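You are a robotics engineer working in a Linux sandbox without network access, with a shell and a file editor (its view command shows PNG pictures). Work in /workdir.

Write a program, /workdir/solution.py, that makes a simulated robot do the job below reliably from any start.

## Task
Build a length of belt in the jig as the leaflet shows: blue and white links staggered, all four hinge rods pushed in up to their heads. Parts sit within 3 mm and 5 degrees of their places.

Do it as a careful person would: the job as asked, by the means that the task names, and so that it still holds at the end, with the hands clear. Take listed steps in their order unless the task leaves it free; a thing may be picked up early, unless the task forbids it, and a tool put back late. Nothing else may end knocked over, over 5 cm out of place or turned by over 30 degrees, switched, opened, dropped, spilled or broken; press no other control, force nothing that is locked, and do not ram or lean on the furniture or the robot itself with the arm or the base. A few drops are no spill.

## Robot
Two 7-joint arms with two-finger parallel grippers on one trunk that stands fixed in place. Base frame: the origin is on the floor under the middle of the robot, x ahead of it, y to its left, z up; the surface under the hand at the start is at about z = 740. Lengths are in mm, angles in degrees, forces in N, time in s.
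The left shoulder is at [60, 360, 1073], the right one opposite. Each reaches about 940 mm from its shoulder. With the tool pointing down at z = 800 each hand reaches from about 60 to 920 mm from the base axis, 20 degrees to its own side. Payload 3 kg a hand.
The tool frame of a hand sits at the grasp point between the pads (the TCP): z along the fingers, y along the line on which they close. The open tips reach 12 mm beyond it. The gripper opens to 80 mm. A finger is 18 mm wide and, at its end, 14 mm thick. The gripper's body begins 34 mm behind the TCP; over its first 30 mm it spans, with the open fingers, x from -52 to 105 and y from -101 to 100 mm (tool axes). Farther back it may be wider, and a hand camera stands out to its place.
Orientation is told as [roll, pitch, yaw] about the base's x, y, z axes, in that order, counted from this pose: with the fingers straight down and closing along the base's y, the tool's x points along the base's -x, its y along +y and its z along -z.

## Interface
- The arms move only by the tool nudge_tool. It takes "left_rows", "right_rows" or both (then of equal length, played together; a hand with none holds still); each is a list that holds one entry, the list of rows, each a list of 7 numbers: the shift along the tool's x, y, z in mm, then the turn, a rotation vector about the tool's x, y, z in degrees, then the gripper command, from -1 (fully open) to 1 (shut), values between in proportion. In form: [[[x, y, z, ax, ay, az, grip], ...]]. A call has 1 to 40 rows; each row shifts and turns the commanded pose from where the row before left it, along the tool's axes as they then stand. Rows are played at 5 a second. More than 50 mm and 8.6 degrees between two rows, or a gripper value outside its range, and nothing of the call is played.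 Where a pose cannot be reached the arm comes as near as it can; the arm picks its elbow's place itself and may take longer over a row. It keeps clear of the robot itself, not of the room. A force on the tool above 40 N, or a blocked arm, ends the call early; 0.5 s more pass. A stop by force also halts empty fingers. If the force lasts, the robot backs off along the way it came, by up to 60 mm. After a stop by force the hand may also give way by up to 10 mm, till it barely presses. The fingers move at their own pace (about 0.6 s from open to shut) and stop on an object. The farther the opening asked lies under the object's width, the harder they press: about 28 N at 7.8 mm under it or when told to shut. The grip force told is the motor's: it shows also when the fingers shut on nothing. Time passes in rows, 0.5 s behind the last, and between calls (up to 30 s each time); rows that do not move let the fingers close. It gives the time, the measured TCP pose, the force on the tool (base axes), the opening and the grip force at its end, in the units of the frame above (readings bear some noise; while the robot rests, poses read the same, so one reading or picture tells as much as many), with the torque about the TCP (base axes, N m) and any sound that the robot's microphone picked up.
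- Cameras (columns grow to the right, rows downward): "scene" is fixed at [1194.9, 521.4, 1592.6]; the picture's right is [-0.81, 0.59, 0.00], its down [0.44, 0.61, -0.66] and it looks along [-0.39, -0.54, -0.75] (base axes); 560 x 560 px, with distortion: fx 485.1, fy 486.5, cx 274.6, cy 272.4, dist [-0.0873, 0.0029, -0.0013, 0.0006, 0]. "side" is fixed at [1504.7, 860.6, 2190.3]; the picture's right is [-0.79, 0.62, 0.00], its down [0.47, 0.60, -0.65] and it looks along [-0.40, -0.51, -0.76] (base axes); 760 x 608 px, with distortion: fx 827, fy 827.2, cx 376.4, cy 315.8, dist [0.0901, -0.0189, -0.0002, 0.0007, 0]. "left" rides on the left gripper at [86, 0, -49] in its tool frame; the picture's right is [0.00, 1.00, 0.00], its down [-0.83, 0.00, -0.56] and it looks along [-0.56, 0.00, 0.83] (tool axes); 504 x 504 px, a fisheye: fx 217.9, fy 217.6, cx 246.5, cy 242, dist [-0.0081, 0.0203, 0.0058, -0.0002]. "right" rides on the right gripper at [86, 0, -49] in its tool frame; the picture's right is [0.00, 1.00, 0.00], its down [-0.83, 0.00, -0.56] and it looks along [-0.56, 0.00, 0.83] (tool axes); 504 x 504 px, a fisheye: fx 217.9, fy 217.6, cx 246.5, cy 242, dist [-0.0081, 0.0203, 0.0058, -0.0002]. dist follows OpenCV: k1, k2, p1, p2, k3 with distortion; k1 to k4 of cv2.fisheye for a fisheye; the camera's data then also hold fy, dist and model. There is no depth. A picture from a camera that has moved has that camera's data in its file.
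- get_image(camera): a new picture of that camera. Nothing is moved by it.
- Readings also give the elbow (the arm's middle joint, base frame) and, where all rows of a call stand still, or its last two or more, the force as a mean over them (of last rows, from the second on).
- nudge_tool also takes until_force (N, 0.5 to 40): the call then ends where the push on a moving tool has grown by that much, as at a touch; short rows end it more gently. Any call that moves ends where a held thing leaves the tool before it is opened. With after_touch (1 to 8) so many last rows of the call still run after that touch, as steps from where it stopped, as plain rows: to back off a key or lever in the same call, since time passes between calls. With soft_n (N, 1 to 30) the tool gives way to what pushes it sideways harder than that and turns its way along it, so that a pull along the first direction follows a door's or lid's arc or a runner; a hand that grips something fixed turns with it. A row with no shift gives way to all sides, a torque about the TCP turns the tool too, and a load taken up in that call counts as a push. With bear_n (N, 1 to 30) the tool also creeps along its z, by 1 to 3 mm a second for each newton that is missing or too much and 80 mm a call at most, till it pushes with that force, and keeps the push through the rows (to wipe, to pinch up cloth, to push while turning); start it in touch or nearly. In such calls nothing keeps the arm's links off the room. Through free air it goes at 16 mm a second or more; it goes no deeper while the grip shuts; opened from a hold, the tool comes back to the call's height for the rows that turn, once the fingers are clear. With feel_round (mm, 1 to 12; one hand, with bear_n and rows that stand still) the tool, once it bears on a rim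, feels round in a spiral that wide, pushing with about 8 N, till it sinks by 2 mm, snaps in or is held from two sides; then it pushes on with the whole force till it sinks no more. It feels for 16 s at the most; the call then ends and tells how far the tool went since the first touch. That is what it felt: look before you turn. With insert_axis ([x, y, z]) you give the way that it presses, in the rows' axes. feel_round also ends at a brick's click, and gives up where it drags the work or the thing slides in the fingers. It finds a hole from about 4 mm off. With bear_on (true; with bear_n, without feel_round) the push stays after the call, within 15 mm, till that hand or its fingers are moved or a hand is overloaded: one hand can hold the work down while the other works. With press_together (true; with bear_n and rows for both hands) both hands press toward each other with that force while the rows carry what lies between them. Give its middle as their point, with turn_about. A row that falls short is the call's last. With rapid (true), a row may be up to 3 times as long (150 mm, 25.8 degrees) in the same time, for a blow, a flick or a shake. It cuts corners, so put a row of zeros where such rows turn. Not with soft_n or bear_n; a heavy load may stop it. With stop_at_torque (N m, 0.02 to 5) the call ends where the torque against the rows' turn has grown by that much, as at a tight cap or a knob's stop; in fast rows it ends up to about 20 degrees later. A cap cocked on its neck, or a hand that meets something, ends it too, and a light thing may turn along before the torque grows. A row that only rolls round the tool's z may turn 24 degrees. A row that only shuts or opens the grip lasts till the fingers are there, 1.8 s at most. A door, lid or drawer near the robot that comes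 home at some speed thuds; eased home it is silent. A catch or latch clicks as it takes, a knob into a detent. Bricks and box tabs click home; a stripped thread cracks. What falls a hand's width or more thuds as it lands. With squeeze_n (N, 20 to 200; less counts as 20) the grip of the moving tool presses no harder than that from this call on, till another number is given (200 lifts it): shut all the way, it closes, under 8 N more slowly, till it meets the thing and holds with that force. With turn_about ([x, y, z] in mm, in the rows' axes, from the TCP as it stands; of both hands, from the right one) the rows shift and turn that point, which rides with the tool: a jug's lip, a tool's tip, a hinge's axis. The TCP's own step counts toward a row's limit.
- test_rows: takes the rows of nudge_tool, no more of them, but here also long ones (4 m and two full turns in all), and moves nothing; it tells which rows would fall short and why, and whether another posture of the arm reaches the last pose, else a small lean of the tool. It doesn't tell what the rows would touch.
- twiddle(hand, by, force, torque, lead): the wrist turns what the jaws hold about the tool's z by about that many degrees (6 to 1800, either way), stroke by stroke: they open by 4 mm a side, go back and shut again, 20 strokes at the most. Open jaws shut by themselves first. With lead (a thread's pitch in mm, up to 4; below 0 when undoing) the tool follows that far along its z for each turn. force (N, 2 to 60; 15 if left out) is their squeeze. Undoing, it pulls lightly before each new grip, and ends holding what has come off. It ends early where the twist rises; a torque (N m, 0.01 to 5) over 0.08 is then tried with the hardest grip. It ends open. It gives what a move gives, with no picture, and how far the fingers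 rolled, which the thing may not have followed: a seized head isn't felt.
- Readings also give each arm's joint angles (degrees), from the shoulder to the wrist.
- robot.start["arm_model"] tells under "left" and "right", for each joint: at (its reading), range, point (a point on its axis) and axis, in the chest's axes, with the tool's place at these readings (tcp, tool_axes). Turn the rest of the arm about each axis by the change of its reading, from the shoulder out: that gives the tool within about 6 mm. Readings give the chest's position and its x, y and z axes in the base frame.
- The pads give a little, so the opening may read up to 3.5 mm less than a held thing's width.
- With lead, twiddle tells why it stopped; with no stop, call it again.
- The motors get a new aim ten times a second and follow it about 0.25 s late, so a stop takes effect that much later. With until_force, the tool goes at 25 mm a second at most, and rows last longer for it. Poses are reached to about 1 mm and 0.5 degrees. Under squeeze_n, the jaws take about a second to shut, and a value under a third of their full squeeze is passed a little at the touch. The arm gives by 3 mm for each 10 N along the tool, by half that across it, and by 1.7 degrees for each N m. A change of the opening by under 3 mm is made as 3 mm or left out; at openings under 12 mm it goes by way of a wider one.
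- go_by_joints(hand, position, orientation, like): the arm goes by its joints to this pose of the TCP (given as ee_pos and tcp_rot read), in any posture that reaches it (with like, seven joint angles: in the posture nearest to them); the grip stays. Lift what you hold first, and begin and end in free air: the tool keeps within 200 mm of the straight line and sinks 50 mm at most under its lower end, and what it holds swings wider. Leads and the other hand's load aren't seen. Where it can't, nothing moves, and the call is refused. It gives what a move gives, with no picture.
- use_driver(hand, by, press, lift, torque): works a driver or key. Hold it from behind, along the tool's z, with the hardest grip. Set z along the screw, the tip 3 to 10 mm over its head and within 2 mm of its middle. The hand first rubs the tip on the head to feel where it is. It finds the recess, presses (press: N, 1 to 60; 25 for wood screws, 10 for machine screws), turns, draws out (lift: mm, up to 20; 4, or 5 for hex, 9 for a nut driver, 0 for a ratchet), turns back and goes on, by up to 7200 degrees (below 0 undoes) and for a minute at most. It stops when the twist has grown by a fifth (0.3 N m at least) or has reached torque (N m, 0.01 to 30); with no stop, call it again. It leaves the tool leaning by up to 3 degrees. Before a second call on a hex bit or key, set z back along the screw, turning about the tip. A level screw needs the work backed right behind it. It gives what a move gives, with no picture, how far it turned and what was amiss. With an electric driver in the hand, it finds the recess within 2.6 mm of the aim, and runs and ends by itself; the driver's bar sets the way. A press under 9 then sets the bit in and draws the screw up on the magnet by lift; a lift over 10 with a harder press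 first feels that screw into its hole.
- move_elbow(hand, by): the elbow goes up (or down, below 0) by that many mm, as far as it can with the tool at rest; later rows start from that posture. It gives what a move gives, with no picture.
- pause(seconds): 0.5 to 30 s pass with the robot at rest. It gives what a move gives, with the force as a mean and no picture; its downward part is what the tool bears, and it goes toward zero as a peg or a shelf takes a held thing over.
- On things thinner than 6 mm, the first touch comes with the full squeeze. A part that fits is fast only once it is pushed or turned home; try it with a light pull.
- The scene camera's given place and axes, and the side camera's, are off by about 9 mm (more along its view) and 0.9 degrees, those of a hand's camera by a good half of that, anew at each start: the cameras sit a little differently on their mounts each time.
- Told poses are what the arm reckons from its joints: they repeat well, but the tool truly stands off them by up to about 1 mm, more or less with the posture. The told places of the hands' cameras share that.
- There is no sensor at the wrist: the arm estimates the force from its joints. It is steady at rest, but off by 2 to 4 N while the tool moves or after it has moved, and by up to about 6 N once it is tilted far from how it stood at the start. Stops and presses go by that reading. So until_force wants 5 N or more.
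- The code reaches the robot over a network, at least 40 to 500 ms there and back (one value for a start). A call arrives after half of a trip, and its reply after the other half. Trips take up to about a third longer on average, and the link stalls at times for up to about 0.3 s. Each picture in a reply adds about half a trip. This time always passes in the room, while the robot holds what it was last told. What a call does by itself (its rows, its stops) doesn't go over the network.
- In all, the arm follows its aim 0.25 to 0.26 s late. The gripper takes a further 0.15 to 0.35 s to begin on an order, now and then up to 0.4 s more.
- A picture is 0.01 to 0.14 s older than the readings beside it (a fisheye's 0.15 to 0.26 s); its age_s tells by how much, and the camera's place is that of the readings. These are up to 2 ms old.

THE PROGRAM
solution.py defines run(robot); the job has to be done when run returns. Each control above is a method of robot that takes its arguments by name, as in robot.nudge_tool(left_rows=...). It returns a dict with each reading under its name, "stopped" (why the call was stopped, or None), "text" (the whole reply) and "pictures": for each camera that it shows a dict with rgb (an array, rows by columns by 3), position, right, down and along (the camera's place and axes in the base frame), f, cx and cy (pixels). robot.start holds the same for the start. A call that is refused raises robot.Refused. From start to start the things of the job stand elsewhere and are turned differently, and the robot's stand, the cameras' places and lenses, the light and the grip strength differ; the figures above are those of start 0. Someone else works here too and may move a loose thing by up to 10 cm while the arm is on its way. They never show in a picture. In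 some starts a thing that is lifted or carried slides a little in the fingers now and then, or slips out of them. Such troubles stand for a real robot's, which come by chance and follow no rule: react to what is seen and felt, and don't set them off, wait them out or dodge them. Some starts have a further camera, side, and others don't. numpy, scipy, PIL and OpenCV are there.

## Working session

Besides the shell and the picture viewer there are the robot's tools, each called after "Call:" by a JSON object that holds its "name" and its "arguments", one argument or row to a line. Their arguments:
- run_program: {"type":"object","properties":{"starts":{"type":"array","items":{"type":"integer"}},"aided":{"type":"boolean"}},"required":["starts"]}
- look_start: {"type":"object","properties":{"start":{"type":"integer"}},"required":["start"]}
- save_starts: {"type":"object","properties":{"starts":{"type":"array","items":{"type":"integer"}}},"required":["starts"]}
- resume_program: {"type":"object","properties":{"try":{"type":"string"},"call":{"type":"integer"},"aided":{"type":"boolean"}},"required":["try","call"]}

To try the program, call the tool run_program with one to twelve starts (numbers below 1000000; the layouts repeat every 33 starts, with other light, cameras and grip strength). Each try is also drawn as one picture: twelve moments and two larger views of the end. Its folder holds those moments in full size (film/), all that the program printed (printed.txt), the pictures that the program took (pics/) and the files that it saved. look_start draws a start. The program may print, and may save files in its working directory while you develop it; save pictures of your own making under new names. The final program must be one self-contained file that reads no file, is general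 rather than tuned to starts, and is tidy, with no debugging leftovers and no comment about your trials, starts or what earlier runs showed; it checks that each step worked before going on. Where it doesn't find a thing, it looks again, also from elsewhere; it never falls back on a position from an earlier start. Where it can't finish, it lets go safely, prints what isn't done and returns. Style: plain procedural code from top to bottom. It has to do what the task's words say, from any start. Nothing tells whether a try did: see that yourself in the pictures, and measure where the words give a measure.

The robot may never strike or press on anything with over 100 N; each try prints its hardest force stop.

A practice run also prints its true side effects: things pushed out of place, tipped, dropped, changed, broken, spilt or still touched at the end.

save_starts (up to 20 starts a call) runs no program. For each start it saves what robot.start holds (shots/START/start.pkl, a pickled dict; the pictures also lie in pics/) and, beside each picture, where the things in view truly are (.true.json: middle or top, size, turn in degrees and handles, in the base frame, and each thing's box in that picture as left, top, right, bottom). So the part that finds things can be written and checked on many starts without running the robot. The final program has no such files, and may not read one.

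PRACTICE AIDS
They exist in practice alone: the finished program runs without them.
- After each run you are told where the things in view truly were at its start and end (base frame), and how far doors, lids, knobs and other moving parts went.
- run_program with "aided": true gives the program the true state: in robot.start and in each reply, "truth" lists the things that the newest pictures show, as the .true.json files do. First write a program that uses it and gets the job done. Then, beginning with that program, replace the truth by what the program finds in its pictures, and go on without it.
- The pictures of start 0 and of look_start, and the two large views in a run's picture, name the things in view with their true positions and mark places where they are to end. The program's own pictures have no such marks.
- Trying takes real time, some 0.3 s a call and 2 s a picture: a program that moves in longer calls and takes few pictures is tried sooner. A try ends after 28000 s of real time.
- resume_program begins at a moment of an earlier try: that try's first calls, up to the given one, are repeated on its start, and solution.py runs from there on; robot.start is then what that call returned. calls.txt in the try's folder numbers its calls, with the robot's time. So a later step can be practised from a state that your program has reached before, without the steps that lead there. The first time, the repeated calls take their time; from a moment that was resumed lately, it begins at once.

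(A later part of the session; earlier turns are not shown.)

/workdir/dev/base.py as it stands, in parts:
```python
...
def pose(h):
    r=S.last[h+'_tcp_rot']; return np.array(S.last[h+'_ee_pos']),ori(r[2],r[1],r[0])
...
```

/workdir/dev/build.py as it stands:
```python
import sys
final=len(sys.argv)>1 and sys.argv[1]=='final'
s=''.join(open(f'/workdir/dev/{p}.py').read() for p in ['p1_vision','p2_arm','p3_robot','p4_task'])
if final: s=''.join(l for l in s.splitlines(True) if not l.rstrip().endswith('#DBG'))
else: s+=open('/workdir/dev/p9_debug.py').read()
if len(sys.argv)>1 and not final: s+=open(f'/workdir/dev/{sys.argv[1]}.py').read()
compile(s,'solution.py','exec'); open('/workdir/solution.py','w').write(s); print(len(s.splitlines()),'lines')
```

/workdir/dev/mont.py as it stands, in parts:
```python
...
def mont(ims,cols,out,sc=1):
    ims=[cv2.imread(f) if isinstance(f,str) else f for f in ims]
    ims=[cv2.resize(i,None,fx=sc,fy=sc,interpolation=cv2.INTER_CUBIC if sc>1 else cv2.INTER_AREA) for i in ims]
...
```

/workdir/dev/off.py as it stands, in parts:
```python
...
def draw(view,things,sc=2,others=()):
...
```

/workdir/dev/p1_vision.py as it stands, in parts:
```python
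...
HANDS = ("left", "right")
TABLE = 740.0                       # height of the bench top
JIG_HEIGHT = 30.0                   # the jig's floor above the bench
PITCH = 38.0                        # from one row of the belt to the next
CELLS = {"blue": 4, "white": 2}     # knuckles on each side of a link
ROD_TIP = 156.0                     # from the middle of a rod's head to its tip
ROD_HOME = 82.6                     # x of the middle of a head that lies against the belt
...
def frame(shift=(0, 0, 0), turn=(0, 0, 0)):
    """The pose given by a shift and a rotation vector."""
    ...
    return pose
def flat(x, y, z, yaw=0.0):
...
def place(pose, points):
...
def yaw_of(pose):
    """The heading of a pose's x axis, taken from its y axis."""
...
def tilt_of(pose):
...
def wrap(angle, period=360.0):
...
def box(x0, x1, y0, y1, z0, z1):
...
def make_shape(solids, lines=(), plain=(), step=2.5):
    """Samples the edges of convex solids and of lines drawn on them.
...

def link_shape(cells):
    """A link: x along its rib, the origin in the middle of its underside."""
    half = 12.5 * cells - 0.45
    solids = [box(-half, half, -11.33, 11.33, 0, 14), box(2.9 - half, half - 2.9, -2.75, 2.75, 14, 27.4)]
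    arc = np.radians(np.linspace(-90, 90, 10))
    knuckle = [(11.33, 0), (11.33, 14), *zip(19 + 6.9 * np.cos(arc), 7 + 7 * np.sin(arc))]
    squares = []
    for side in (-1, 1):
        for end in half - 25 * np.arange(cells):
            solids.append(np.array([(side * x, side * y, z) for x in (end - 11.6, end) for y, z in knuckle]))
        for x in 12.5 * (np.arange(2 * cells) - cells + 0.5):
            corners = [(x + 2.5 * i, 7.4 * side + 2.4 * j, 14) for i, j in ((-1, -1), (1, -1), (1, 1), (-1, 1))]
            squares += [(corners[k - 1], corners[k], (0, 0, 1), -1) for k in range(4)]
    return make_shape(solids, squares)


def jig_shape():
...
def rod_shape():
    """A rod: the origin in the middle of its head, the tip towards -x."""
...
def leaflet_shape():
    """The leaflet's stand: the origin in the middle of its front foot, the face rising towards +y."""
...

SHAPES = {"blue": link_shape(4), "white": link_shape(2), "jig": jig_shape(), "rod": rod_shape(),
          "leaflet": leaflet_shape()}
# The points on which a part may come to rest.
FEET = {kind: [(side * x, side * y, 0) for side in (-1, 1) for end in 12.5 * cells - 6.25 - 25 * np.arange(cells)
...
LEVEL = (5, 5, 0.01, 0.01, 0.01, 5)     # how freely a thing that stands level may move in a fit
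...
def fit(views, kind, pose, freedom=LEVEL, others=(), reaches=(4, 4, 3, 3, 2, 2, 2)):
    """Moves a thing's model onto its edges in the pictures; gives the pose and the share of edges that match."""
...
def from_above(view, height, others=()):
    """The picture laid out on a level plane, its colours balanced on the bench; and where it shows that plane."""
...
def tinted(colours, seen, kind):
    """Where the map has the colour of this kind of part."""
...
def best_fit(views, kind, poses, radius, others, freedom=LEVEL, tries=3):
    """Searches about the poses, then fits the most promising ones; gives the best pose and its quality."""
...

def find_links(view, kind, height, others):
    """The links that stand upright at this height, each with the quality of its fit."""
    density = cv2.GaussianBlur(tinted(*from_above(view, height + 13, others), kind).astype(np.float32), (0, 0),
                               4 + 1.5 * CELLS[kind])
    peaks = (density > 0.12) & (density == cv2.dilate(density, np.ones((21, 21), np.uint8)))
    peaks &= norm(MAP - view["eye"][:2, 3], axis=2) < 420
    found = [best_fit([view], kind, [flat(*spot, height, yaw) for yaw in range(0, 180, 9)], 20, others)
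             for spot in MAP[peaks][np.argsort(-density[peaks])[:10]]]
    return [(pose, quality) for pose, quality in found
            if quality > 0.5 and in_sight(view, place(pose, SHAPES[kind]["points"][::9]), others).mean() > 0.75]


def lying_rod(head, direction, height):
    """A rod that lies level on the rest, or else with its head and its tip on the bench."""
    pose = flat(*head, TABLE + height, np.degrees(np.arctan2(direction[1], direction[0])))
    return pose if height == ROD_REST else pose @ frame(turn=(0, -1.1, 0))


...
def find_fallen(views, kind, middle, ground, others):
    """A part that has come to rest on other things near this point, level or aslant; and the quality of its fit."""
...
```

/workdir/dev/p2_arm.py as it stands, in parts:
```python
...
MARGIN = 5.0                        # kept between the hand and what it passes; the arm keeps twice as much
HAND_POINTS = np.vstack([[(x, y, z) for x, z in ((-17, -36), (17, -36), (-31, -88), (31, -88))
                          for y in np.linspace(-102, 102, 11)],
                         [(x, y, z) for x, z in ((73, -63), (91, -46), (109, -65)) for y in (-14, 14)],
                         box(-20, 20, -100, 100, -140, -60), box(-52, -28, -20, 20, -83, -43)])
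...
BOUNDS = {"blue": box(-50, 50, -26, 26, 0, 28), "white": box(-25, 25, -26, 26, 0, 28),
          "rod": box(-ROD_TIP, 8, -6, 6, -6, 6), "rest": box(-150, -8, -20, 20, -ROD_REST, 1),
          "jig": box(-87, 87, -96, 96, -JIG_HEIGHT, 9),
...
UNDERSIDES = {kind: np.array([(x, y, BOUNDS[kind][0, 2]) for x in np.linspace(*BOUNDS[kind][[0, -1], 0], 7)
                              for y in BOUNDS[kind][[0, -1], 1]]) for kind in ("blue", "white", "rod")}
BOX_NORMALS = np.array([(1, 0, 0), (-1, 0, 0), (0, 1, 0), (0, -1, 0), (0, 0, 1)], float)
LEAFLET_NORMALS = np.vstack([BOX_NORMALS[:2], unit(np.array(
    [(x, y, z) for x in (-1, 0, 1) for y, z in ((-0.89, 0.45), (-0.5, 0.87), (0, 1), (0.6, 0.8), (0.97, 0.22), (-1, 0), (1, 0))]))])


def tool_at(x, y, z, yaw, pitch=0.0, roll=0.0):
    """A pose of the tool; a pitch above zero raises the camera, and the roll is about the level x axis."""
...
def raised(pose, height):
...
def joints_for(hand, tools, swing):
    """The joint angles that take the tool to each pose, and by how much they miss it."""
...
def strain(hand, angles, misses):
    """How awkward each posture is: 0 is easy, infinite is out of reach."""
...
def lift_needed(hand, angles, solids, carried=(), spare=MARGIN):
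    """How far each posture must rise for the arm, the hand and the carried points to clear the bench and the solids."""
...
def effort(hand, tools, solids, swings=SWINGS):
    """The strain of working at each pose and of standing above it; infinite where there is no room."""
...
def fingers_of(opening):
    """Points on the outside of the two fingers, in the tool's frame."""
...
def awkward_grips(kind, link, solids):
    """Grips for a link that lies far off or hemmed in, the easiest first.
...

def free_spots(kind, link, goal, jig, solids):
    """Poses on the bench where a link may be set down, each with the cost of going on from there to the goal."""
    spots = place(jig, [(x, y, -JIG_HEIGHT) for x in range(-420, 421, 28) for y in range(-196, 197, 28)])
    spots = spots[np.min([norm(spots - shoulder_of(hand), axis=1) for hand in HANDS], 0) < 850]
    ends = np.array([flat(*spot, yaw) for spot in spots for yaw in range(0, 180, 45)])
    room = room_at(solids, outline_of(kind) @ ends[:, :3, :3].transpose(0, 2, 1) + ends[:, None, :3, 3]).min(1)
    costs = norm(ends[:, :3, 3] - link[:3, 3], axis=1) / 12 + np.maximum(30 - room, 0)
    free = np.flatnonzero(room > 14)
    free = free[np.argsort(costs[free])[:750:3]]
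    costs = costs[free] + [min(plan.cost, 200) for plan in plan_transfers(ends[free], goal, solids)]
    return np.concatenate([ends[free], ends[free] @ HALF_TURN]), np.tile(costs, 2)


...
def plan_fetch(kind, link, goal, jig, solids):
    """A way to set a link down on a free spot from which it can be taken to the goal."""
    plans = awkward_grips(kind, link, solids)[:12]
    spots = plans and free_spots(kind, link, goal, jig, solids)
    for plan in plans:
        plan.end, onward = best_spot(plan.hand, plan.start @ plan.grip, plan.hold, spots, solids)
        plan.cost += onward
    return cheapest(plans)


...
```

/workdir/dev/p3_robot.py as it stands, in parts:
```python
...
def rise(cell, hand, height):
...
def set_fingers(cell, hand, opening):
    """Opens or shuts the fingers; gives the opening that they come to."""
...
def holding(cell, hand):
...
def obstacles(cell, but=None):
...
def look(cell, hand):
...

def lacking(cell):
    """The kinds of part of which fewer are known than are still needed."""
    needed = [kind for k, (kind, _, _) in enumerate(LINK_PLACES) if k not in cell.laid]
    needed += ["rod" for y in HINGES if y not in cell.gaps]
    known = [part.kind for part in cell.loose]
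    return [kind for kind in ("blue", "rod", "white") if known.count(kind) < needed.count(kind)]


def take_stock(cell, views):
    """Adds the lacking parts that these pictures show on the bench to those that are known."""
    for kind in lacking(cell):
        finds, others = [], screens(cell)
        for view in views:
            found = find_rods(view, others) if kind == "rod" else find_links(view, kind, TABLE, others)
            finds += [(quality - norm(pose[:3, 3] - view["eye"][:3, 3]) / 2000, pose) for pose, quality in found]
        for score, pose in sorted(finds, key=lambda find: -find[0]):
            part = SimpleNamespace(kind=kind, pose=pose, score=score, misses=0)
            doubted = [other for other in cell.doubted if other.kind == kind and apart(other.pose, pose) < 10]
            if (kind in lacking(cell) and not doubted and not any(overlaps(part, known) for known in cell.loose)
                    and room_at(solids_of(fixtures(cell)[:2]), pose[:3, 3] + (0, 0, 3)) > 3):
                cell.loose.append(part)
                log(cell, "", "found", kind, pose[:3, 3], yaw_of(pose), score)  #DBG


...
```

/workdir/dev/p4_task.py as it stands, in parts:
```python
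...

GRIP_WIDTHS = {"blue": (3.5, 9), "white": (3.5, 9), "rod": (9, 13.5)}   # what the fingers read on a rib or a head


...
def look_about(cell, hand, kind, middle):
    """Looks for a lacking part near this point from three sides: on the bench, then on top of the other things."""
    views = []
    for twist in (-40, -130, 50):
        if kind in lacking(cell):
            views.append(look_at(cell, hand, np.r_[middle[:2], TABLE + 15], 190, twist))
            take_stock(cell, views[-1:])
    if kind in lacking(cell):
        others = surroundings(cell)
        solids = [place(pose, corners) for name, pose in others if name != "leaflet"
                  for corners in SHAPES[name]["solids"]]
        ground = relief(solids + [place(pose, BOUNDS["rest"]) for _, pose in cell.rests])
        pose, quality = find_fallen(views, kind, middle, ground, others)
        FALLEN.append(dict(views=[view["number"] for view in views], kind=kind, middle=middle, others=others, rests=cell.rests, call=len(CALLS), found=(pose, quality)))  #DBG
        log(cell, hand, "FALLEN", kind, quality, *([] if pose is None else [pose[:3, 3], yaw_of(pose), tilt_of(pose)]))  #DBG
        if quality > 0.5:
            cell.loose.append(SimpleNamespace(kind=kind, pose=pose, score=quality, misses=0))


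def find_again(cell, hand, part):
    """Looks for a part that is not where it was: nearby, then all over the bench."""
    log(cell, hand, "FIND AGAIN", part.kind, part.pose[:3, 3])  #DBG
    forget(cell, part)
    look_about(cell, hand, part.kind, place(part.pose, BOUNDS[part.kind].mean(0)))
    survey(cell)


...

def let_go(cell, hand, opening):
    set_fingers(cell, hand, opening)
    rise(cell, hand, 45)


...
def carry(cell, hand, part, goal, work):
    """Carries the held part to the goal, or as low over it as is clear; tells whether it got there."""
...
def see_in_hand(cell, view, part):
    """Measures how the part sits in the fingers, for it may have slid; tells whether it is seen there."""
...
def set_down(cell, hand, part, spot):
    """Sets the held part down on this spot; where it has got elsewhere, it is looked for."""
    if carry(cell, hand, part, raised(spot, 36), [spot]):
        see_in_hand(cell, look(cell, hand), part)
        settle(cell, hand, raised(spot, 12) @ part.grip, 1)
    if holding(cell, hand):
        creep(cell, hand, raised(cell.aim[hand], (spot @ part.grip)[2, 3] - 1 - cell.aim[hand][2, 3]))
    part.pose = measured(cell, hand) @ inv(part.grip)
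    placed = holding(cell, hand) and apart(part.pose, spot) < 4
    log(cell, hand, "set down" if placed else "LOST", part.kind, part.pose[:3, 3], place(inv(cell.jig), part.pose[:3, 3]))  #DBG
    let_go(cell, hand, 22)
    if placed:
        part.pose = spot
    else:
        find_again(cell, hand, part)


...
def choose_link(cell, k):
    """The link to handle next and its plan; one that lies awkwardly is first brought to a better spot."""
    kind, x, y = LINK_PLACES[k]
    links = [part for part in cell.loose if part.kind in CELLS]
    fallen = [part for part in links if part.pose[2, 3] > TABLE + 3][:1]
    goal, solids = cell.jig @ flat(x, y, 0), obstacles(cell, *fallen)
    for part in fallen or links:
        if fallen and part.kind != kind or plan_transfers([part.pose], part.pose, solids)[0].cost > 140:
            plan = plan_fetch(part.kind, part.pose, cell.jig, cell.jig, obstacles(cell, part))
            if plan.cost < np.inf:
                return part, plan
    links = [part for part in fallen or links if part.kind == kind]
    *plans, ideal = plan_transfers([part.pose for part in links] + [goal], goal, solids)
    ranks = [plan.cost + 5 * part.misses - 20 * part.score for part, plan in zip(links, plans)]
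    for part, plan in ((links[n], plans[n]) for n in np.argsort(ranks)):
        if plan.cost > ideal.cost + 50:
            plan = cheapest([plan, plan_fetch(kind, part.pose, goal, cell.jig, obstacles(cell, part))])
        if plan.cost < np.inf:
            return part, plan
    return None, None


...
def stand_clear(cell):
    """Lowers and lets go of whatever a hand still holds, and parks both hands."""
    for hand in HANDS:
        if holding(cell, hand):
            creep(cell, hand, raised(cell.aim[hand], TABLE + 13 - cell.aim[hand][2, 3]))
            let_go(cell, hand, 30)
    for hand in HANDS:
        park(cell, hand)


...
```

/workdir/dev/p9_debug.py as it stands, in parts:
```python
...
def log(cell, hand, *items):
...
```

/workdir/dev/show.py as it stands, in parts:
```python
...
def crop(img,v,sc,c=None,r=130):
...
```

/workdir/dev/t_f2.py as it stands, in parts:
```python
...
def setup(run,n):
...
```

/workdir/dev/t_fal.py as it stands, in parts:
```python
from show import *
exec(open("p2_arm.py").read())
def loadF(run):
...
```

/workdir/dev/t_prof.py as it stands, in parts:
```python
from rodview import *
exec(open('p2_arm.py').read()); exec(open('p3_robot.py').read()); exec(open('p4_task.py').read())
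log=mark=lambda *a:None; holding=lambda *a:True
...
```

```bash
cd /workdir/runs && for r in 017_start136 017_start141 017_start142 017_start147 017_start149 013_start104 013_start106 013_start119 013_start122 013_start99; do echo "== $r"; grep -E "PLAN|FIND AGAIN|found|FALLEN|STOP" $r/log.txt | grep -B3 -A1 "FIND AGAIN" | grep -v "^--" | awk '{$2="";$3="";print}' | cut -c1-95 | grep -E "PLAN|found|FALLEN|FIND" ; done 2>/dev/null | head -90
```

```text
== 017_start136
374s   r PLAN 5 white [499.0 -68.3 740.0] cost 16.17 [0.0 0.0 0.0] 0.00 to [609.0 29.7 770.0]
425s   l PLAN 6 white [494.6 315.8 740.0] cost 19.99 [0.0 -9.0 0.0] 0.00 to [647.3 129.6 770.0]
461s   l FIND AGAIN white [596.7 200.7 800.4]
467s   found white [598.8 204.5 740.0] 47.98 0.67
467s   l PLAN 6 white [598.8 204.5 740.0] cost 16.44 [0.0 0.0 0.0] 0.00 to [647.3 129.6 770.0]
492s   l FIND AGAIN white [598.6 205.1 782.4]
498s   found white [599.4 204.2 740.0] 48.12 0.61
== 017_start141
67s   found white [495.5 -190.1 740.0] 115.61 0.49
67s   r PLAN 0 blue [844.3 -3.0 740.0] cost 91.97 [0.0 -15.0 0.0] -37.00 to [716.1 -350.0 740.0
114s   r FIND AGAIN blue [845.0 -3.8 772.3]
118s   found blue [844.8 -3.8 740.0] 49.64 0.63
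118s   r PLAN 0 blue [844.8 -3.8 740.0] cost 92.20 [0.0 -15.0 0.0] -37.00 to [716.1 -350.0 740.
138s   r FIND AGAIN blue [843.9 -3.9 772.2]
142s   found blue [842.6 -5.2 740.0] 49.50 0.64
== 017_start142
139s   l PLAN 1 white [590.4 331.1 740.0] cost 12.71 [0.0 0.0 0.0] 0.00 to [583.0 -20.5 770.0]
180s   l PLAN 2 white [714.2 408.0 740.0] cost 14.71 [0.0 0.0 0.0] 0.00 to [621.0 79.4 770.0]
207s   l FIND AGAIN white [680.7 243.5 784.9]
211s   found white [680.9 303.5 740.0] 25.04 0.71
348s   l PLAN 5 white [483.9 -104.8 740.0] cost 14.24 [0.0 0.0 0.0] 0.00 to [659.0 -20.6 770.0]
394s   l PLAN 6 white [882.3 332.8 740.0] cost 35.22 [0.0 17.0 0.0] 0.00 to [697.0 79.4 770.0]
419s   l FIND AGAIN white [819.7 241.8 778.0]
427s   found white [829.7 265.8 740.0] 26.06 0.64
526s   r PLAN ROD -38 [519.9 -422.1 759.0] 11.21 roll 0.00 [-0.0 -14.0 -0.0]
591s   r PLAN ROD 0 [547.9 -400.8 759.0] 11.63 roll 0.00 [-0.0 -14.0 -0.0]
612s   r FIND AGAIN rod [627.7 -265.5 784.7]
617s   found rod [618.7 -287.5 759.0] -76.15 0.66
== 017_start147
84s   found white [825.1 305.8 740.0] 115.51 0.62
84s   l PLAN 0 blue [570.1 115.2 740.0] cost 13.13 [0.0 0.0 0.0] 0.00 to [532.6 4.8 770.0]
131s   l FIND AGAIN blue [570.1 115.6 783.7]
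136s   found blue [569.0 114.4 740.0] 130.68 0.73
219s   r PLAN 2 white [411.8 121.6 740.0] cost 13.66 [0.0 0.0 0.0] 0.00 to [570.6 29.8 770.0]
272s   l PLAN 3 blue [599.0 360.0 740.0] cost 12.69 [0.0 0.0 0.0] 0.00 to [570.6 -45.2 770.0]
302s   l FIND AGAIN blue [599.1 359.6 773.6]
306s   found blue [598.7 358.2 740.0] 133.04 0.79
350s   r PLAN 4 blue [378.2 22.6 740.0] cost 14.37 [0.0 0.0 0.0] 0.00 to [608.6 4.8 770.0]
383s   r FIND AGAIN blue [435.3 19.4 795.1]
388s   found blue [435.3 9.4 740.0] 153.33 0.73
== 017_start149
69s   found white [555.6 -525.8 740.0] -1.88 0.53
69s   r PLAN 0 blue [860.5 -86.8 740.0] cost 101.89 [-5.6 -31.7 -19.5] -37.00 to [800.4 -129.5 
118s   r FIND AGAIN blue [872.3 -91.3 773.2]
123s   found blue [871.6 -92.8 740.0] 61.41 0.63
588s   l PLAN ROD 0 [701.3 289.0 759.0] 14.35 roll 0.00 [-0.0 -14.0 -0.0]
650s   l PLAN ROD 38 [734.8 281.8 758.9] 14.97 roll 0.00 [-0.0 -14.0 -0.0]
668s   l FIND AGAIN rod [647.2 148.9 785.6]
673s   found rod [684.4 194.6 746.2] 83.32 0.58
673s   l PLAN ROD 38 [684.4 194.6 746.2] 14.48 roll 0.00 [-0.0 -14.0 -0.0]
679s   l FIND AGAIN rod [684.4 194.6 746.2]
684s   found rod [678.5 193.4 759.0] 83.37 0.51
== 013_start104
73s   found white [452.3 371.2 740.0] 118.76 0.56
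73s   l PLAN 0 blue [439.9 -3.6 740.0] cost 12.81 [0.0 0.0 0.0] 0.00 to [583.1 54.4 770.0]
117s   l FIND AGAIN blue [439.4 -3.6 772.9]
121s   found blue [439.9 21.4 740.0] 94.60 0.53
420s   r PLAN 7 blue [439.9 21.4 740.0] cost 12.69 [0.0 0.0 0.0] 0.00 to [697.1 4.3 770.0]
433s   l PLAN 7 blue [442.4 -3.5 740.0] cost 12.78 [0.0 0.0 0.0] 0.00 to [697.1 4.3 770.0]
482s   r PLAN ROD -38 [573.6 -346.1 759.0] 12.27 roll 0.00 [-0.0 -14.0 -0.0]
578s   r FIND AGAIN rod [602.0 -53.2 777.0]
696s   r PLAN ROD -38 [540.1 -339.0 759.1] 13.05 roll 0.00 [-0.0 -14.0 -0.0]
787s   r FIND AGAIN rod [602.0 -53.2 777.0]
909s   r PLAN ROD -38 [507.3 -331.5 759.0] 14.61 roll 0.00 [-0.0 -14.0 -0.0]
== 013_start106
243s   r PLAN 2 white [741.4 -292.3 740.0] cost 15.23 [0.0 0.0 0.0] 0.00 to [679.4 -80.2 770.0]
281s   l PLAN 3 blue [640.9 144.0 740.0] cost 14.07 [0.0 0.0 0.0] 0.00 to [679.5 -5.2 770.0]
311s   l FIND AGAIN blue [650.1 107.6 790.1]
316s   found blue [654.5 128.5 740.0] 107.24 0.72
682s   l PLAN ROD 0 [607.5 362.0 758.9] 13.57 roll 0.00 [-0.0 -14.0 -0.0]
736s   l PLAN ROD 38 [668.9 393.1 758.9] 13.72 roll 0.00 [-0.0 -14.0 -0.0]
799s   l PLAN ROD 76 [699.6 408.9 759.1] 14.28 roll 0.00 [-0.0 -14.0 -0.0]
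901s   l FIND AGAIN rod [584.6 52.5 777.0]
== 013_start119
328s   r PLAN 3 blue [467.1 115.5 740.0] cost 14.18 [0.0 0.0 0.0] 0.00 to [620.7 5.2 770.0]
370s   l PLAN 4 blue [642.9 203.8 740.0] cost 13.78 [0.0 0.0 0.0] 0.00 to [658.8 55.2 770.0]
419s   l PLAN 5 white [743.5 451.9 740.0] cost 15.32 [0.0 0.0 0.0] 0.00 to [658.7 -19.8 770.0]
427s   l FIND AGAIN white [743.5 451.9 740.0]
554s   l PLAN 5 white [424.8 343.8 740.0] cost 25.28 [0.0 -9.0 0.0] 0.00 to [658.7 -19.8 770.0]
== 013_start122
143s   r PLAN 0 blue [604.5 -273.5 740.0] cost 12.88 [0.0 0.0 0.0] 0.00 to [717.1 -155.0 770.0]
167s   r FIND AGAIN blue [603.3 -273.4 775.6]
171s   found blue [603.5 -272.8 740.0] 28.82 0.78
== 013_start99
76s   found white [682.6 -300.0 740.0] 164.60 0.65
76s   found white [868.9 -91.4 740.0] 95.53 0.64
76s   l PLAN 0 blue [516.2 -154.3 740.0] cost 57.76 [0.0 0.0 55.0] 0.00 to [548.2 -169.9 740.0]
107s   l FIND AGAIN blue [516.2 -154.3 740.0]
114s   found blue [502.0 -64.5 740.0] 93.75 0.74
```

```bash
cd /workdir/dev
python3 - <<'E'
s=open('p1_vision.py').read()
def rep(a,b):
    global s
    assert s.count(a)==1,(a,s.count(a)); s=s.replace(a,b)
rep('''CELLS = {"blue": 4, "white": 2}     # knuckles on each side of a link
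''','''OVERTURNED = ("on end", "on back")  # how a white link may lie after a fall; each counts as a kind of part
CELLS = {"blue": 4, "white": 2, "on end": 2, "on back": 2}      # knuckles on each side of a link
''')
rep('''def link_shape(cells):
    """A link: x along its rib, the origin in the middle of its underside."""
''','''def link_shape(cells, pose=np.eye(4)):
    """A link in this pose; its own x runs along its rib, from the middle of its underside."""
''')
rep('''            corners = [(x + 2.5 * i, 7.4 * side + 2.4 * j, 14) for i, j in ((-1, -1), (1, -1), (1, 1), (-1, 1))]
            squares += [(corners[k - 1], corners[k], (0, 0, 1), -1) for k in range(4)]
    return make_shape(solids, squares)
''','''            corners = place(pose, box(x - 2.5, x + 2.5, 7.4 * side - 2.4, 7.4 * side + 2.4, 14, 14)[[0, 4, 6, 2]])
            squares += [(corners[k - 1], corners[k], pose[:3, 2], -1) for k in range(4)]
    return make_shape([place(pose, corners) for corners in solids], squares)
''')
rep('''SHAPES = {"blue": link_shape(4), "white": link_shape(2), "jig": jig_shape(), "rod": rod_shape(),
          "leaflet": leaflet_shape()}
''','''SHAPES = {"blue": link_shape(4), "white": link_shape(2), "on end": link_shape(2, frame((10, 0, 24.55), (0, -90, 0))),
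          "on back": link_shape(2, frame((0, 0, 23.9), (0, -144, 0)) @ flat(0, 0, 0, 90)),
          "jig": jig_shape(), "rod": rod_shape(), "leaflet": leaflet_shape()}
''')
rep('''def find_links(view, kind, height, others):
    """The links that stand upright at this height, each with the quality of its fit."""
    density = cv2.GaussianBlur(tinted(*from_above(view, height + 13, others), kind).astype(np.float32), (0, 0),
                               4 + 1.5 * CELLS[kind])
''','''def find_links(view, kind, others):
    """The links of this kind on the bench, each with the quality of its fit."""
    coloured = tinted(*from_above(view, TABLE + 13, others), kind)
    density = cv2.GaussianBlur(coloured.astype(np.float32), (0, 0), 4 + 1.5 * CELLS[kind])
''')
rep('''    found = [best_fit([view], kind, [flat(*spot, height, yaw) for yaw in range(0, 180, 9)], 20, others)
''','''    yaws = range(0, 360 if kind in OVERTURNED else 180, 9)
    found = [best_fit([view], kind, [flat(*spot, TABLE, yaw) for yaw in yaws], 20, others)
''')
open('p1_vision.py','w').write(s)
s=open('p3_robot.py').read()
rep('find_links(view, kind, TABLE, others)','find_links(view, kind, others)')
open('p3_robot.py','w').write(s)
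E
cat > t_ov.py <<'E'
from t_fal import *
for k in OVERTURNED:
    P=np.vstack(SHAPES[k]['solids']); print(k,P.min(0).round(1),P.max(0).round(1),len(SHAPES[k]['points']),len(SHAPES['white']['points']))
ims=[]
for run,n in (('019_start138',18),('019_start141',55),('018_start144',52),('018_start138',20),('018_start138',38),('018_start133',66)):
    f=[f for f in loadF(run) if f['views'][-1]==n-1][0]
    print(run,n,[(np.round(t['centre']),round(t['yaw']),round(t['tilt'])) for t in f['true']])
    for v in f['V']:
        R=[(k,p,q) for k in OVERTURNED for p,q in find_links(v,k,f['others'])]
        print('   ',[(k,p[:2,3].round(),round(yaw_of(p)),round(q,2)) for k,p,q in R])
        if len(ims)<12: ims.append(crop(draw(v,[(k,p) for k,p,q in R],2),v,2,np.array(f['true'][0]['centre']),60))
mont(ims,6,'/workdir/v/s.png')
E
python3 t_ov.py
```

```text
on end [-17.4 -25.8   0. ] [10.  25.8 49.1] 530 530
on back [-26.4 -24.6   0.1] [18.1 24.6 36.3] 530 530
019_start138 18 [(array([589.,  -6., 794.]), 109, 104)]
    []
    []
    []
019_start141 55 [(array([829.,  78., 753.]), 178, 144)]
    [('on back', array([830.,  87.]), 87, 0.72)]
    [('on back', array([829.,  86.]), 88, 0.81)]
    [('on back', array([830.,  86.]), 89, 0.71)]
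018_start144 52 [(array([621., 200., 753.]), -104, 144)]
    [('on back', array([613., 202.]), 166, 0.85)]
    [('on back', array([612., 202.]), 167, 0.8)]
    [('on back', array([613., 202.]), 166, 0.88)]
018_start138 20 [(array([593., -12., 795.]), 90, 90)]
    []
    []
    [('on end', array([ 801., -217.]), -177, 0.54)]
018_start138 38 [(array([ 556., -144.,  762.]), -95, 23)]
    []
    []
    []
018_start133 66 [(array([662.,  61., 812.]), 62, 0)]
    []
    []
    []
```

```bash
cd /workdir/dev && python3 - <<'E'
def rep(a,b):
    global s
    assert s.count(a)==1,(a,s.count(a)); s=s.replace(a,b)
s=open('p1_vision.py').read()
rep('''def find_links(view, kind, others):
    """The links of this kind on the bench, each with the quality of its fit."""
    coloured = tinted(*from_above(view, TABLE + 13, others), kind)
''','''def find_links(view, kind, height, others):
    """The links of this kind that stand at this height, each with the quality of its fit."""
    coloured = tinted(*from_above(view, height + 13, others), kind)
''')
rep('[flat(*spot, TABLE, yaw) for yaw in yaws]','[flat(*spot, height, yaw) for yaw in yaws]')
open('p1_vision.py','w').write(s)
s=open('p3_robot.py').read()
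rep('find_links(view, kind, others)','find_links(view, kind, TABLE, others)')
open('p3_robot.py','w').write(s)
s=open('t_ov.py').read()
rep("for k in OVERTURNED for p,q in find_links(v,k,f['others'])]","for k in OVERTURNED for h in (740,770) for p,q in find_links(v,k,h,f['others'])]")
rep("p[:2,3].round()","p[:3,3].round()")
rep("('018_start133',66)","('019_start138',95),('019_start138',110)")
open('t_ov.py','w').write(s)
E
python3 t_ov.py
```

```text
on end [-17.4 -25.8   0. ] [10.  25.8 49.1] 530 530
on back [-26.4 -24.6   0.1] [18.1 24.6 36.3] 530 530
019_start138 18 [(array([589.,  -6., 794.]), 109, 104)]
    [('on end', array([ 794., -205.,  770.]), 84, 0.53), ('on end', array([780., -97., 770.]), -81, 0.52)]
    []
    []
019_start141 55 [(array([829.,  78., 753.]), 178, 144)]
    [('on back', array([830.,  87., 740.]), 87, 0.72)]
    [('on back', array([829.,  86., 740.]), 88, 0.81), ('on back', array([734., 354., 770.]), 156, 0.61)]
    [('on back', array([830.,  86., 740.]), 89, 0.71)]
018_start144 52 [(array([621., 200., 753.]), -104, 144)]
    [('on back', array([613., 202., 740.]), 166, 0.85)]
    [('on back', array([612., 202., 740.]), 167, 0.8)]
    [('on back', array([613., 202., 740.]), 166, 0.88)]
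018_start138 20 [(array([593., -12., 795.]), 90, 90)]
    [('on end', array([593., -17., 770.]), -90, 0.83)]
    [('on end', array([594., -16., 770.]), -90, 0.8)]
    [('on end', array([ 801., -217.,  740.]), -177, 0.54), ('on end', array([592., -16., 770.]), -89, 0.56)]
018_start138 38 [(array([ 556., -144.,  762.]), -95, 23)]
    []
    []
    [('on back', array([ 638., -312.,  770.]), 6, 0.5), ('on back', array([803., -39., 770.]), -31, 0.55)]
019_start138 95 [(array([585., -88., 765.]), 58, 90)]
    [('on end', array([588., -85., 740.]), 58, 0.91)]
    [('on end', array([588., -85., 740.]), 57, 0.81)]
    []
019_start138 110 [(array([585., -88., 765.]), 58, 90)]
    []
    [('on end', array([592., -80., 770.]), 58, 0.53), ('on back', array([580., -74., 770.]), -167, 0.6), ('on back', array([ 677., -284.,  770.]), -166, 0.51)]
    [('on end', array([587., -84., 740.]), 58, 0.79), ('on end', array([789.,  -9., 770.]), 98, 0.52)]
```

View /workdir/v/s.png

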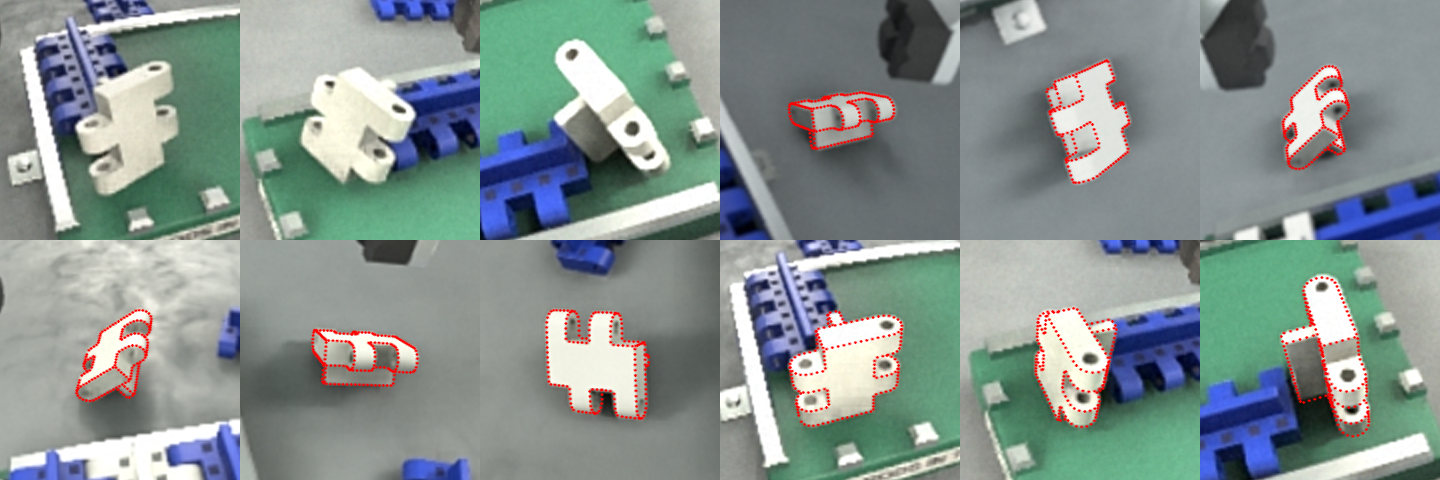

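```bash
cd /workdir/dev && python3 - <<'E'
def rep(a,b):
    global s
    assert s.count(a)==1,(a,s.count(a)); s=s.replace(a,b)
s=open('p1_vision.py').read()
rep('''def lying_rod(''','''def find_overturned(views, others):
    """The white links that seem to lie overturned on the bench or in the jig: each one's kind, pose and quality."""
    return [(kind, *fit(views, kind, pose, LEVEL, others))
            for view, kind, height in itertools.product(views, OVERTURNED, (TABLE, TABLE + JIG_HEIGHT))
            for pose, _ in find_links(view, kind, height, others)]


def lying_rod(''')
open('p1_vision.py','w').write(s)

s=open('p2_arm.py').read()
rep('''          "rod": box(-ROD_TIP''','''          "on end": box(-18, 10, -26, 26, 0, 50), "on back": box(-27, 19, -25, 25, 0, 37),
          "rod": box(-ROD_TIP''')
rep('''for kind in ("blue", "white", "rod")}''','''for kind in (*CELLS, "rod")}''')
rep('''    [(x, y, z) for x in (-1, 0, 1) for y, z in ((-0.89, 0.45), (-0.5, 0.87), (0, 1), (0.6, 0.8), (0.97, 0.22), (-1, 0), (1, 0))]))])
''','''    [(x, y, z) for x in (-1, 0, 1)
     for y, z in ((-0.89, 0.45), (-0.5, 0.87), (0, 1), (0.6, 0.8), (0.97, 0.22), (-1, 0), (1, 0))]))])
''')
rep('''def free_spots(''','''def righting_grips(kind, link, solids):
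    """Grips for an overturned link, which is then set down tipped so far that it drops onto its underside."""
    point, tip, opening = {"on end": ((-20, 0, 36), 45, 22), "on back": ((-4, 0, 19.5), 72, 64)}[kind]
    tipped, plans = frame((-25, 0, 0), (0, tip, 0)), []
    tipped = raised(tipped, 1 - place(tipped, SHAPES[kind]["points"])[:, 2].min())
    for hand, lean, yaw in itertools.product(HANDS, (0, -15, -30), (0, 180)):
        grip = frame(point, (0, lean, 0)) @ tool_at(0, 0, 0, yaw)
        drop = max(MARGIN + 4 - place(tipped @ grip, HAND_POINTS)[:, 2].min(), 0)
        plans.append(SimpleNamespace(cost=effort(hand, [link @ grip], solids)[0] + drop ** 2 / 4, hand=hand,
                                     start=link, grip=grip, hold=raised(tipped @ grip, drop), opening=opening))
    return [plan for plan in plans if plan.cost < np.inf]


def free_spots(''')
rep('''    plans = awkward_grips(kind, link, solids)[:12]
''','''    plans = righting_grips(kind, link, solids) if kind in OVERTURNED else awkward_grips(kind, link, solids)[:12]
''')
open('p2_arm.py','w').write(s)

s=open('p3_robot.py').read()
rep('''def lacking(cell):''','''def needed_as(part):
    return "white" if part.kind in OVERTURNED else part.kind


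def lacking(cell):''')
rep("known = [part.kind for part in cell.loose]","known = [needed_as(part) for part in cell.loose]")
open('p3_robot.py','w').write(s)

s=open('p4_task.py').read()
rep('''GRIP_WIDTHS = {"blue": (3.5, 9), "white": (3.5, 9), "rod": (9, 13.5)}   # what the fingers read on a rib or a head
''','''# What the fingers read on a link's rib, across a white link and on a rod's head.
GRIP_WIDTHS = {"blue": (3.5, 9), "white": (3.5, 9), "on end": (3.5, 9), "on back": (45, 52), "rod": (9, 13.5)}
''')
rep('''        pose, quality = find_fallen(views, kind, middle, ground, others)
''','''        finds = find_overturned(views, others) if kind == "white" else []
        if not any(quality > 0.65 for _, _, quality in finds):
            finds.append((kind, *find_fallen(views, kind, middle, ground, others)))
        kind, pose, quality = max(finds, key=lambda find: find[2])
''')
rep("FALLEN.append(dict(views=[view[\"number\"] for view in views], kind=kind,","FALLEN.append(dict(views=[view[\"number\"] for view in views], kind='white' if kind in OVERTURNED else kind,")
rep("look_about(cell, hand, part.kind, place(","look_about(cell, hand, needed_as(part), place(")
rep('''def let_go(cell, hand, opening):
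    set_fingers(cell, hand, opening)
''','''def let_go(cell, hand, opening=None):
    """Opens the fingers, unless told otherwise just enough to free what they hold, and lifts the hand."""
    set_fingers(cell, hand, opening or max(cell.reading[hand + "_opening"] + 10, 22))
''')
rep('''    """Sets the held part down on this spot; where it has got elsewhere, it is looked for."""
    if carry(cell, hand, part, raised(spot, 36), [spot]):
        see_in_hand(cell, look(cell, hand), part)
''','''    """Sets the held part down on this spot; where it has tipped or got elsewhere, it is looked for."""
    upright = part.kind not in OVERTURNED
    if carry(cell, hand, part, raised(spot, 36), [spot]):
        if upright:
            see_in_hand(cell, look(cell, hand), part)
''')
rep("placed = holding(cell, hand) and apart","placed = upright and holding(cell, hand) and apart")
rep("let_go(cell, hand, 22)","let_go(cell, hand)")
rep("let_go(cell, hand, 30)","let_go(cell, hand)")
rep("if part.pose[2, 3] > TABLE + 3][:1]","if part.pose[2, 3] > TABLE + 3 or part.kind in OVERTURNED][:1]")
open('p4_task.py','w').write(s)
E
cat > t_ov2.py <<'E'
from t_f2 import *
for run,n in (('019_start141',55),('018_start144',52),('018_start138',20),('019_start138',95),('019_start138',18),('018_start138',38)):
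    f,S=setup(run,n); jig=f['others'][0][1]
    R=sorted(find_overturned(f['V'],f['others']),key=lambda r:-r[2]); print(run,n,[(k,round(q,2)) for k,p,q in R])
    if R and R[0][2]>.6:
        k,P,q=R[0]
        print('   ',[(p.hand[0],round(p.cost),round(180-tilt_of(p.grip)),round(180-tilt_of(p.hold)),round(p.hold[2,3])) for p in righting_grips(k,P,S)])
        p=plan_fetch(k,P,jig,jig,S); print('   ',p.cost, *([p.hand,round(180-tilt_of(p.grip)),p.end[:3,3].round(),round(yaw_of(p.end))] if p.cost<np.inf else []))
E
python3 t_ov2.py
cat > h_over.py <<'E'


# test hook: lets white links fall on the jig's edge
RNG = np.random.default_rng(0)
DROPS = {}
real_lay, real_bearings = lay_link, get_bearings


def get_bearings(cell):
    global RNG
    RNG = np.random.default_rng(int(abs(cell.reading["left_ee_pos"][0] * 1000 + cell.reading["pictures"]["left"]["rgb"].sum() % 997)))
    return real_bearings(cell)


def lay_link(cell, hand, part, end):
    k = len(cell.laid)
    if part.kind == "white" and DROPS.get(k, 0) < 3:
        DROPS[k] = DROPS.get(k, 0) + 1
        for t in range(300):
            goal = end @ flat(0, 0, 0, RNG.uniform(-90, 90))
            out, along = RNG.uniform(0, 10), RNG.uniform(-80, 80)
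            goal[:3, 3] = place(cell.jig, [(-87 - out, along, 36), (86 + out, along, 36), (along, -95 - out, 36)][RNG.integers(3)])
            if effort(hand, [goal @ part.grip], obstacles(cell, part))[0] < 40:
                break
        if carry(cell, hand, part, goal, [goal]):
            log(cell, hand, "TESTDROP", part.kind, place(inv(cell.jig), goal[:3, 3]))
            set_fingers(cell, hand, 30)
            rise(cell, hand, 25)
            set_fingers(cell, hand, 0)
    return real_lay(cell, hand, part, end)


def start_rod(cell, y):
    cell.gaps[y] = 0
    return True
E
python3 build.py h_over
```

```text
019_start141 55 [('on back', 0.72), ('on back', 0.72), ('on back', 0.71), ('on back', 0.51)]
    []
    inf
018_start144 52 [('on back', 0.8), ('on back', 0.8), ('on back', 0.79)]
    []
    inf
018_start138 20 [('on end', 0.65), ('on end', 0.65), ('on end', 0.64), ('on end', 0.45)]
    [('l', 0, 0, 45, 48), ('l', 25, 0, 45, 48), ('l', 0, 15, 30, 48), ('l', 7, 15, 30, 48), ('l', 0, 30, 15, 48), ('r', 26, 0, 45, 48), ('r', 0, 0, 45, 48), ('r', 39, 15, 30, 48), ('r', 0, 15, 30, 48), ('r', 0, 30, 15, 48)]
    24.177421094657124 left 15 [ 556. -138.  740.] 180
019_start138 95 [('on end', 0.79), ('on end', 0.79)]
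    [('l', 4, 0, 45, 48), ('l', 0, 0, 45, 48), ('l', 16, 15, 30, 48), ('l', 0, 15, 30, 48), ('l', 30, 30, 15, 48), ('l', 0, 30, 15, 48), ('r', 0, 0, 45, 48), ('r', 20, 0, 45, 48), ('r', 10, 15, 30, 48), ('r', 20, 15, 30, 48), ('r', 35, 30, 15, 48), ('r', 35, 30, 15, 48)]
    20.91952740323374 right 0 [ 612. -166.  740.] 90
019_start138 18 [('on end', 0.39), ('on end', 0.29)]
018_start138 38 [('on back', 0.47), ('on back', 0.28)]
1749 lines
```

```bash
cd /workdir/dev && cat > t_ov3.py <<'E'
from t_f2 import *
for run,n in (('019_start141',55),('018_start144',52)):
    f,S=setup(run,n); jig=f['others'][0][1]
    k,P,q=sorted(find_overturned(f['V'],f['others']),key=lambda r:-r[2])[0]
    print(run,place(inv(jig),P[:3,3]).round(),round(wrap(yaw_of(P)-yaw_of(jig))))
    for h in HANDS:
      for lean in (0,-15,-30):
        for yaw in (0,180):
            T=P@frame((-4,0,19.5),(0,lean,0))@tool_at(0,0,0,yaw); qq,m=joints_for(h,T[None],0)
            L=[lift_needed(h,qq,[s])[0] for s in S]; i=int(np.argmax(L))
            print('  ',h,lean,yaw,'strain',strain(h,qq,m).round(),'lift',round(L[i]),(f['others']+f['rests'])[i][0])
E
python3 t_ov3.py
```

```text
019_start141 [  17. -169.  -30.] -2
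   left 0 0 strain [inf] lift 37 leaflet
   left 0 180 strain [inf] lift 37 leaflet
   left -15 0 strain [inf] lift 24 leaflet
   left -15 180 strain [inf] lift 24 leaflet
   left -30 0 strain [inf] lift 26 leaflet
   left -30 180 strain [inf] lift 26 leaflet
   right 0 0 strain [inf] lift 8 leaflet
   right 0 180 strain [inf] lift 8 leaflet
   right -15 0 strain [inf] lift 6 leaflet
   right -15 180 strain [inf] lift 6 leaflet
   right -30 0 strain [inf] lift 14 white
   right -30 180 strain [inf] lift 14 white
018_start144 [-172.  -27.  -30.] -104
   left 0 0 strain [0.] lift 7 blue
   left 0 180 strain [0.] lift 7 blue
   left -15 0 strain [0.] lift 13 white
   left -15 180 strain [0.] lift 13 white
   left -30 0 strain [0.] lift 21 white
   left -30 180 strain [0.] lift 21 white
   right 0 0 strain [20.] lift 7 blue
   right 0 180 strain [20.] lift 7 blue
   right -15 0 strain [inf] lift 9 blue
   right -15 180 strain [inf] lift 9 blue
   right -30 0 strain [inf] lift 14 jig
   right -30 180 strain [inf] lift 13 blue
```

```bash
cd /workdir/dev && python3 - <<'E'
s=open('p2_arm.py').read()
old=s[s.index('def righting_grips'):s.index('def free_spots')]
new='''def righting_grips(kind, link, solids):
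    """Grips for an overturned link, the easiest first; it is set down tipped so far that it drops upright."""
    x, z, tip, opening = {"on end": (-20, 34, 45, 22), "on back": (-6, 20, 72, 64)}[kind]
    tipped, plans = frame((-25, 0, 0), (0, tip, 0)), []
    tipped = raised(tipped, 1 - place(tipped, SHAPES[kind]["points"])[:, 2].min())
    for lean, yaw, up, roll in itertools.product((0, -15, -30), (0, 180), (0, 6, 12), (0, 12, -12)):
        grip, hold = (frame((x, 0, z + up), (0, lean, 0)) @ tool_at(0, 0, 0, yaw, 0, angle) for angle in (roll, 0))
        drop = max(MARGIN + 4 - place(tipped @ hold, HAND_POINTS)[:, 2].min(), 0)
        for hand in HANDS if place(grip, fingers_of(opening))[:, 2].min() > 2 else []:
            cost = effort(hand, [link @ grip], solids)[0] + drop ** 2 / 4 + up + 2 * abs(roll)
            plans.append(SimpleNamespace(cost=cost, hand=hand, start=link, grip=grip, opening=opening,
                                         hold=raised(tipped @ hold, drop)))
    return sorted((plan for plan in plans if plan.cost < np.inf), key=lambda plan: plan.cost)


'''
s=s.replace(old,new)
a='plans = righting_grips(kind, link, solids) if kind in OVERTURNED else awkward_grips(kind, link, solids)[:12]'
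assert a in s
s=s.replace(a,'plans = (righting_grips if kind in OVERTURNED else awkward_grips)(kind, link, solids)[:12]')
open('p2_arm.py','w').write(s)
s=open('p4_task.py').read()
s=s.replace("quality > 0.65 for _, _, quality in finds","quality > 0.6 for _, _, quality in finds")
open('p4_task.py','w').write(s)
E
sed -i 's/for p in righting_grips(k,P,S)\]/for p in righting_grips(k,P,S)[:6]]/' t_ov2.py; python3 t_ov2.py; python3 build.py h_over
```

```text
019_start141 55 [('on back', 0.72), ('on back', 0.72), ('on back', 0.71), ('on back', 0.51)]
    []
    inf
018_start144 52 [('on back', 0.8), ('on back', 0.8), ('on back', 0.79)]
    [('l', 19, 15, 57, 32), ('l', 36, 19, 57, 30), ('l', 40, 32, 42, 36), ('l', 42, 19, 57, 32), ('l', 44, 32, 42, 36), ('l', 56, 0, 72, 45)]
    57.038437793876525 left 15 [584. 254. 740.] -45
018_start138 20 [('on end', 0.65), ('on end', 0.65), ('on end', 0.64), ('on end', 0.45)]
    [('l', 0, 0, 45, 46), ('r', 0, 0, 45, 46), ('l', 0, 15, 30, 46), ('r', 0, 15, 30, 46), ('l', 0, 30, 15, 46), ('r', 0, 30, 15, 46)]
    24.170810365680428 left 15 [ 556. -138.  740.] 180
019_start138 95 [('on end', 0.79), ('on end', 0.79)]
    [('r', 0, 0, 45, 46), ('l', 0, 0, 45, 46), ('l', 0, 15, 30, 46), ('l', 0, 30, 15, 46), ('l', 4, 0, 45, 46), ('r', 6, 0, 45, 50)]
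    20.910396503910942 right 0 [ 612. -166.  740.] 90
019_start138 18 [('on end', 0.39), ('on end', 0.29)]
018_start138 38 [('on back', 0.47), ('on back', 0.28)]
1751 lines
```

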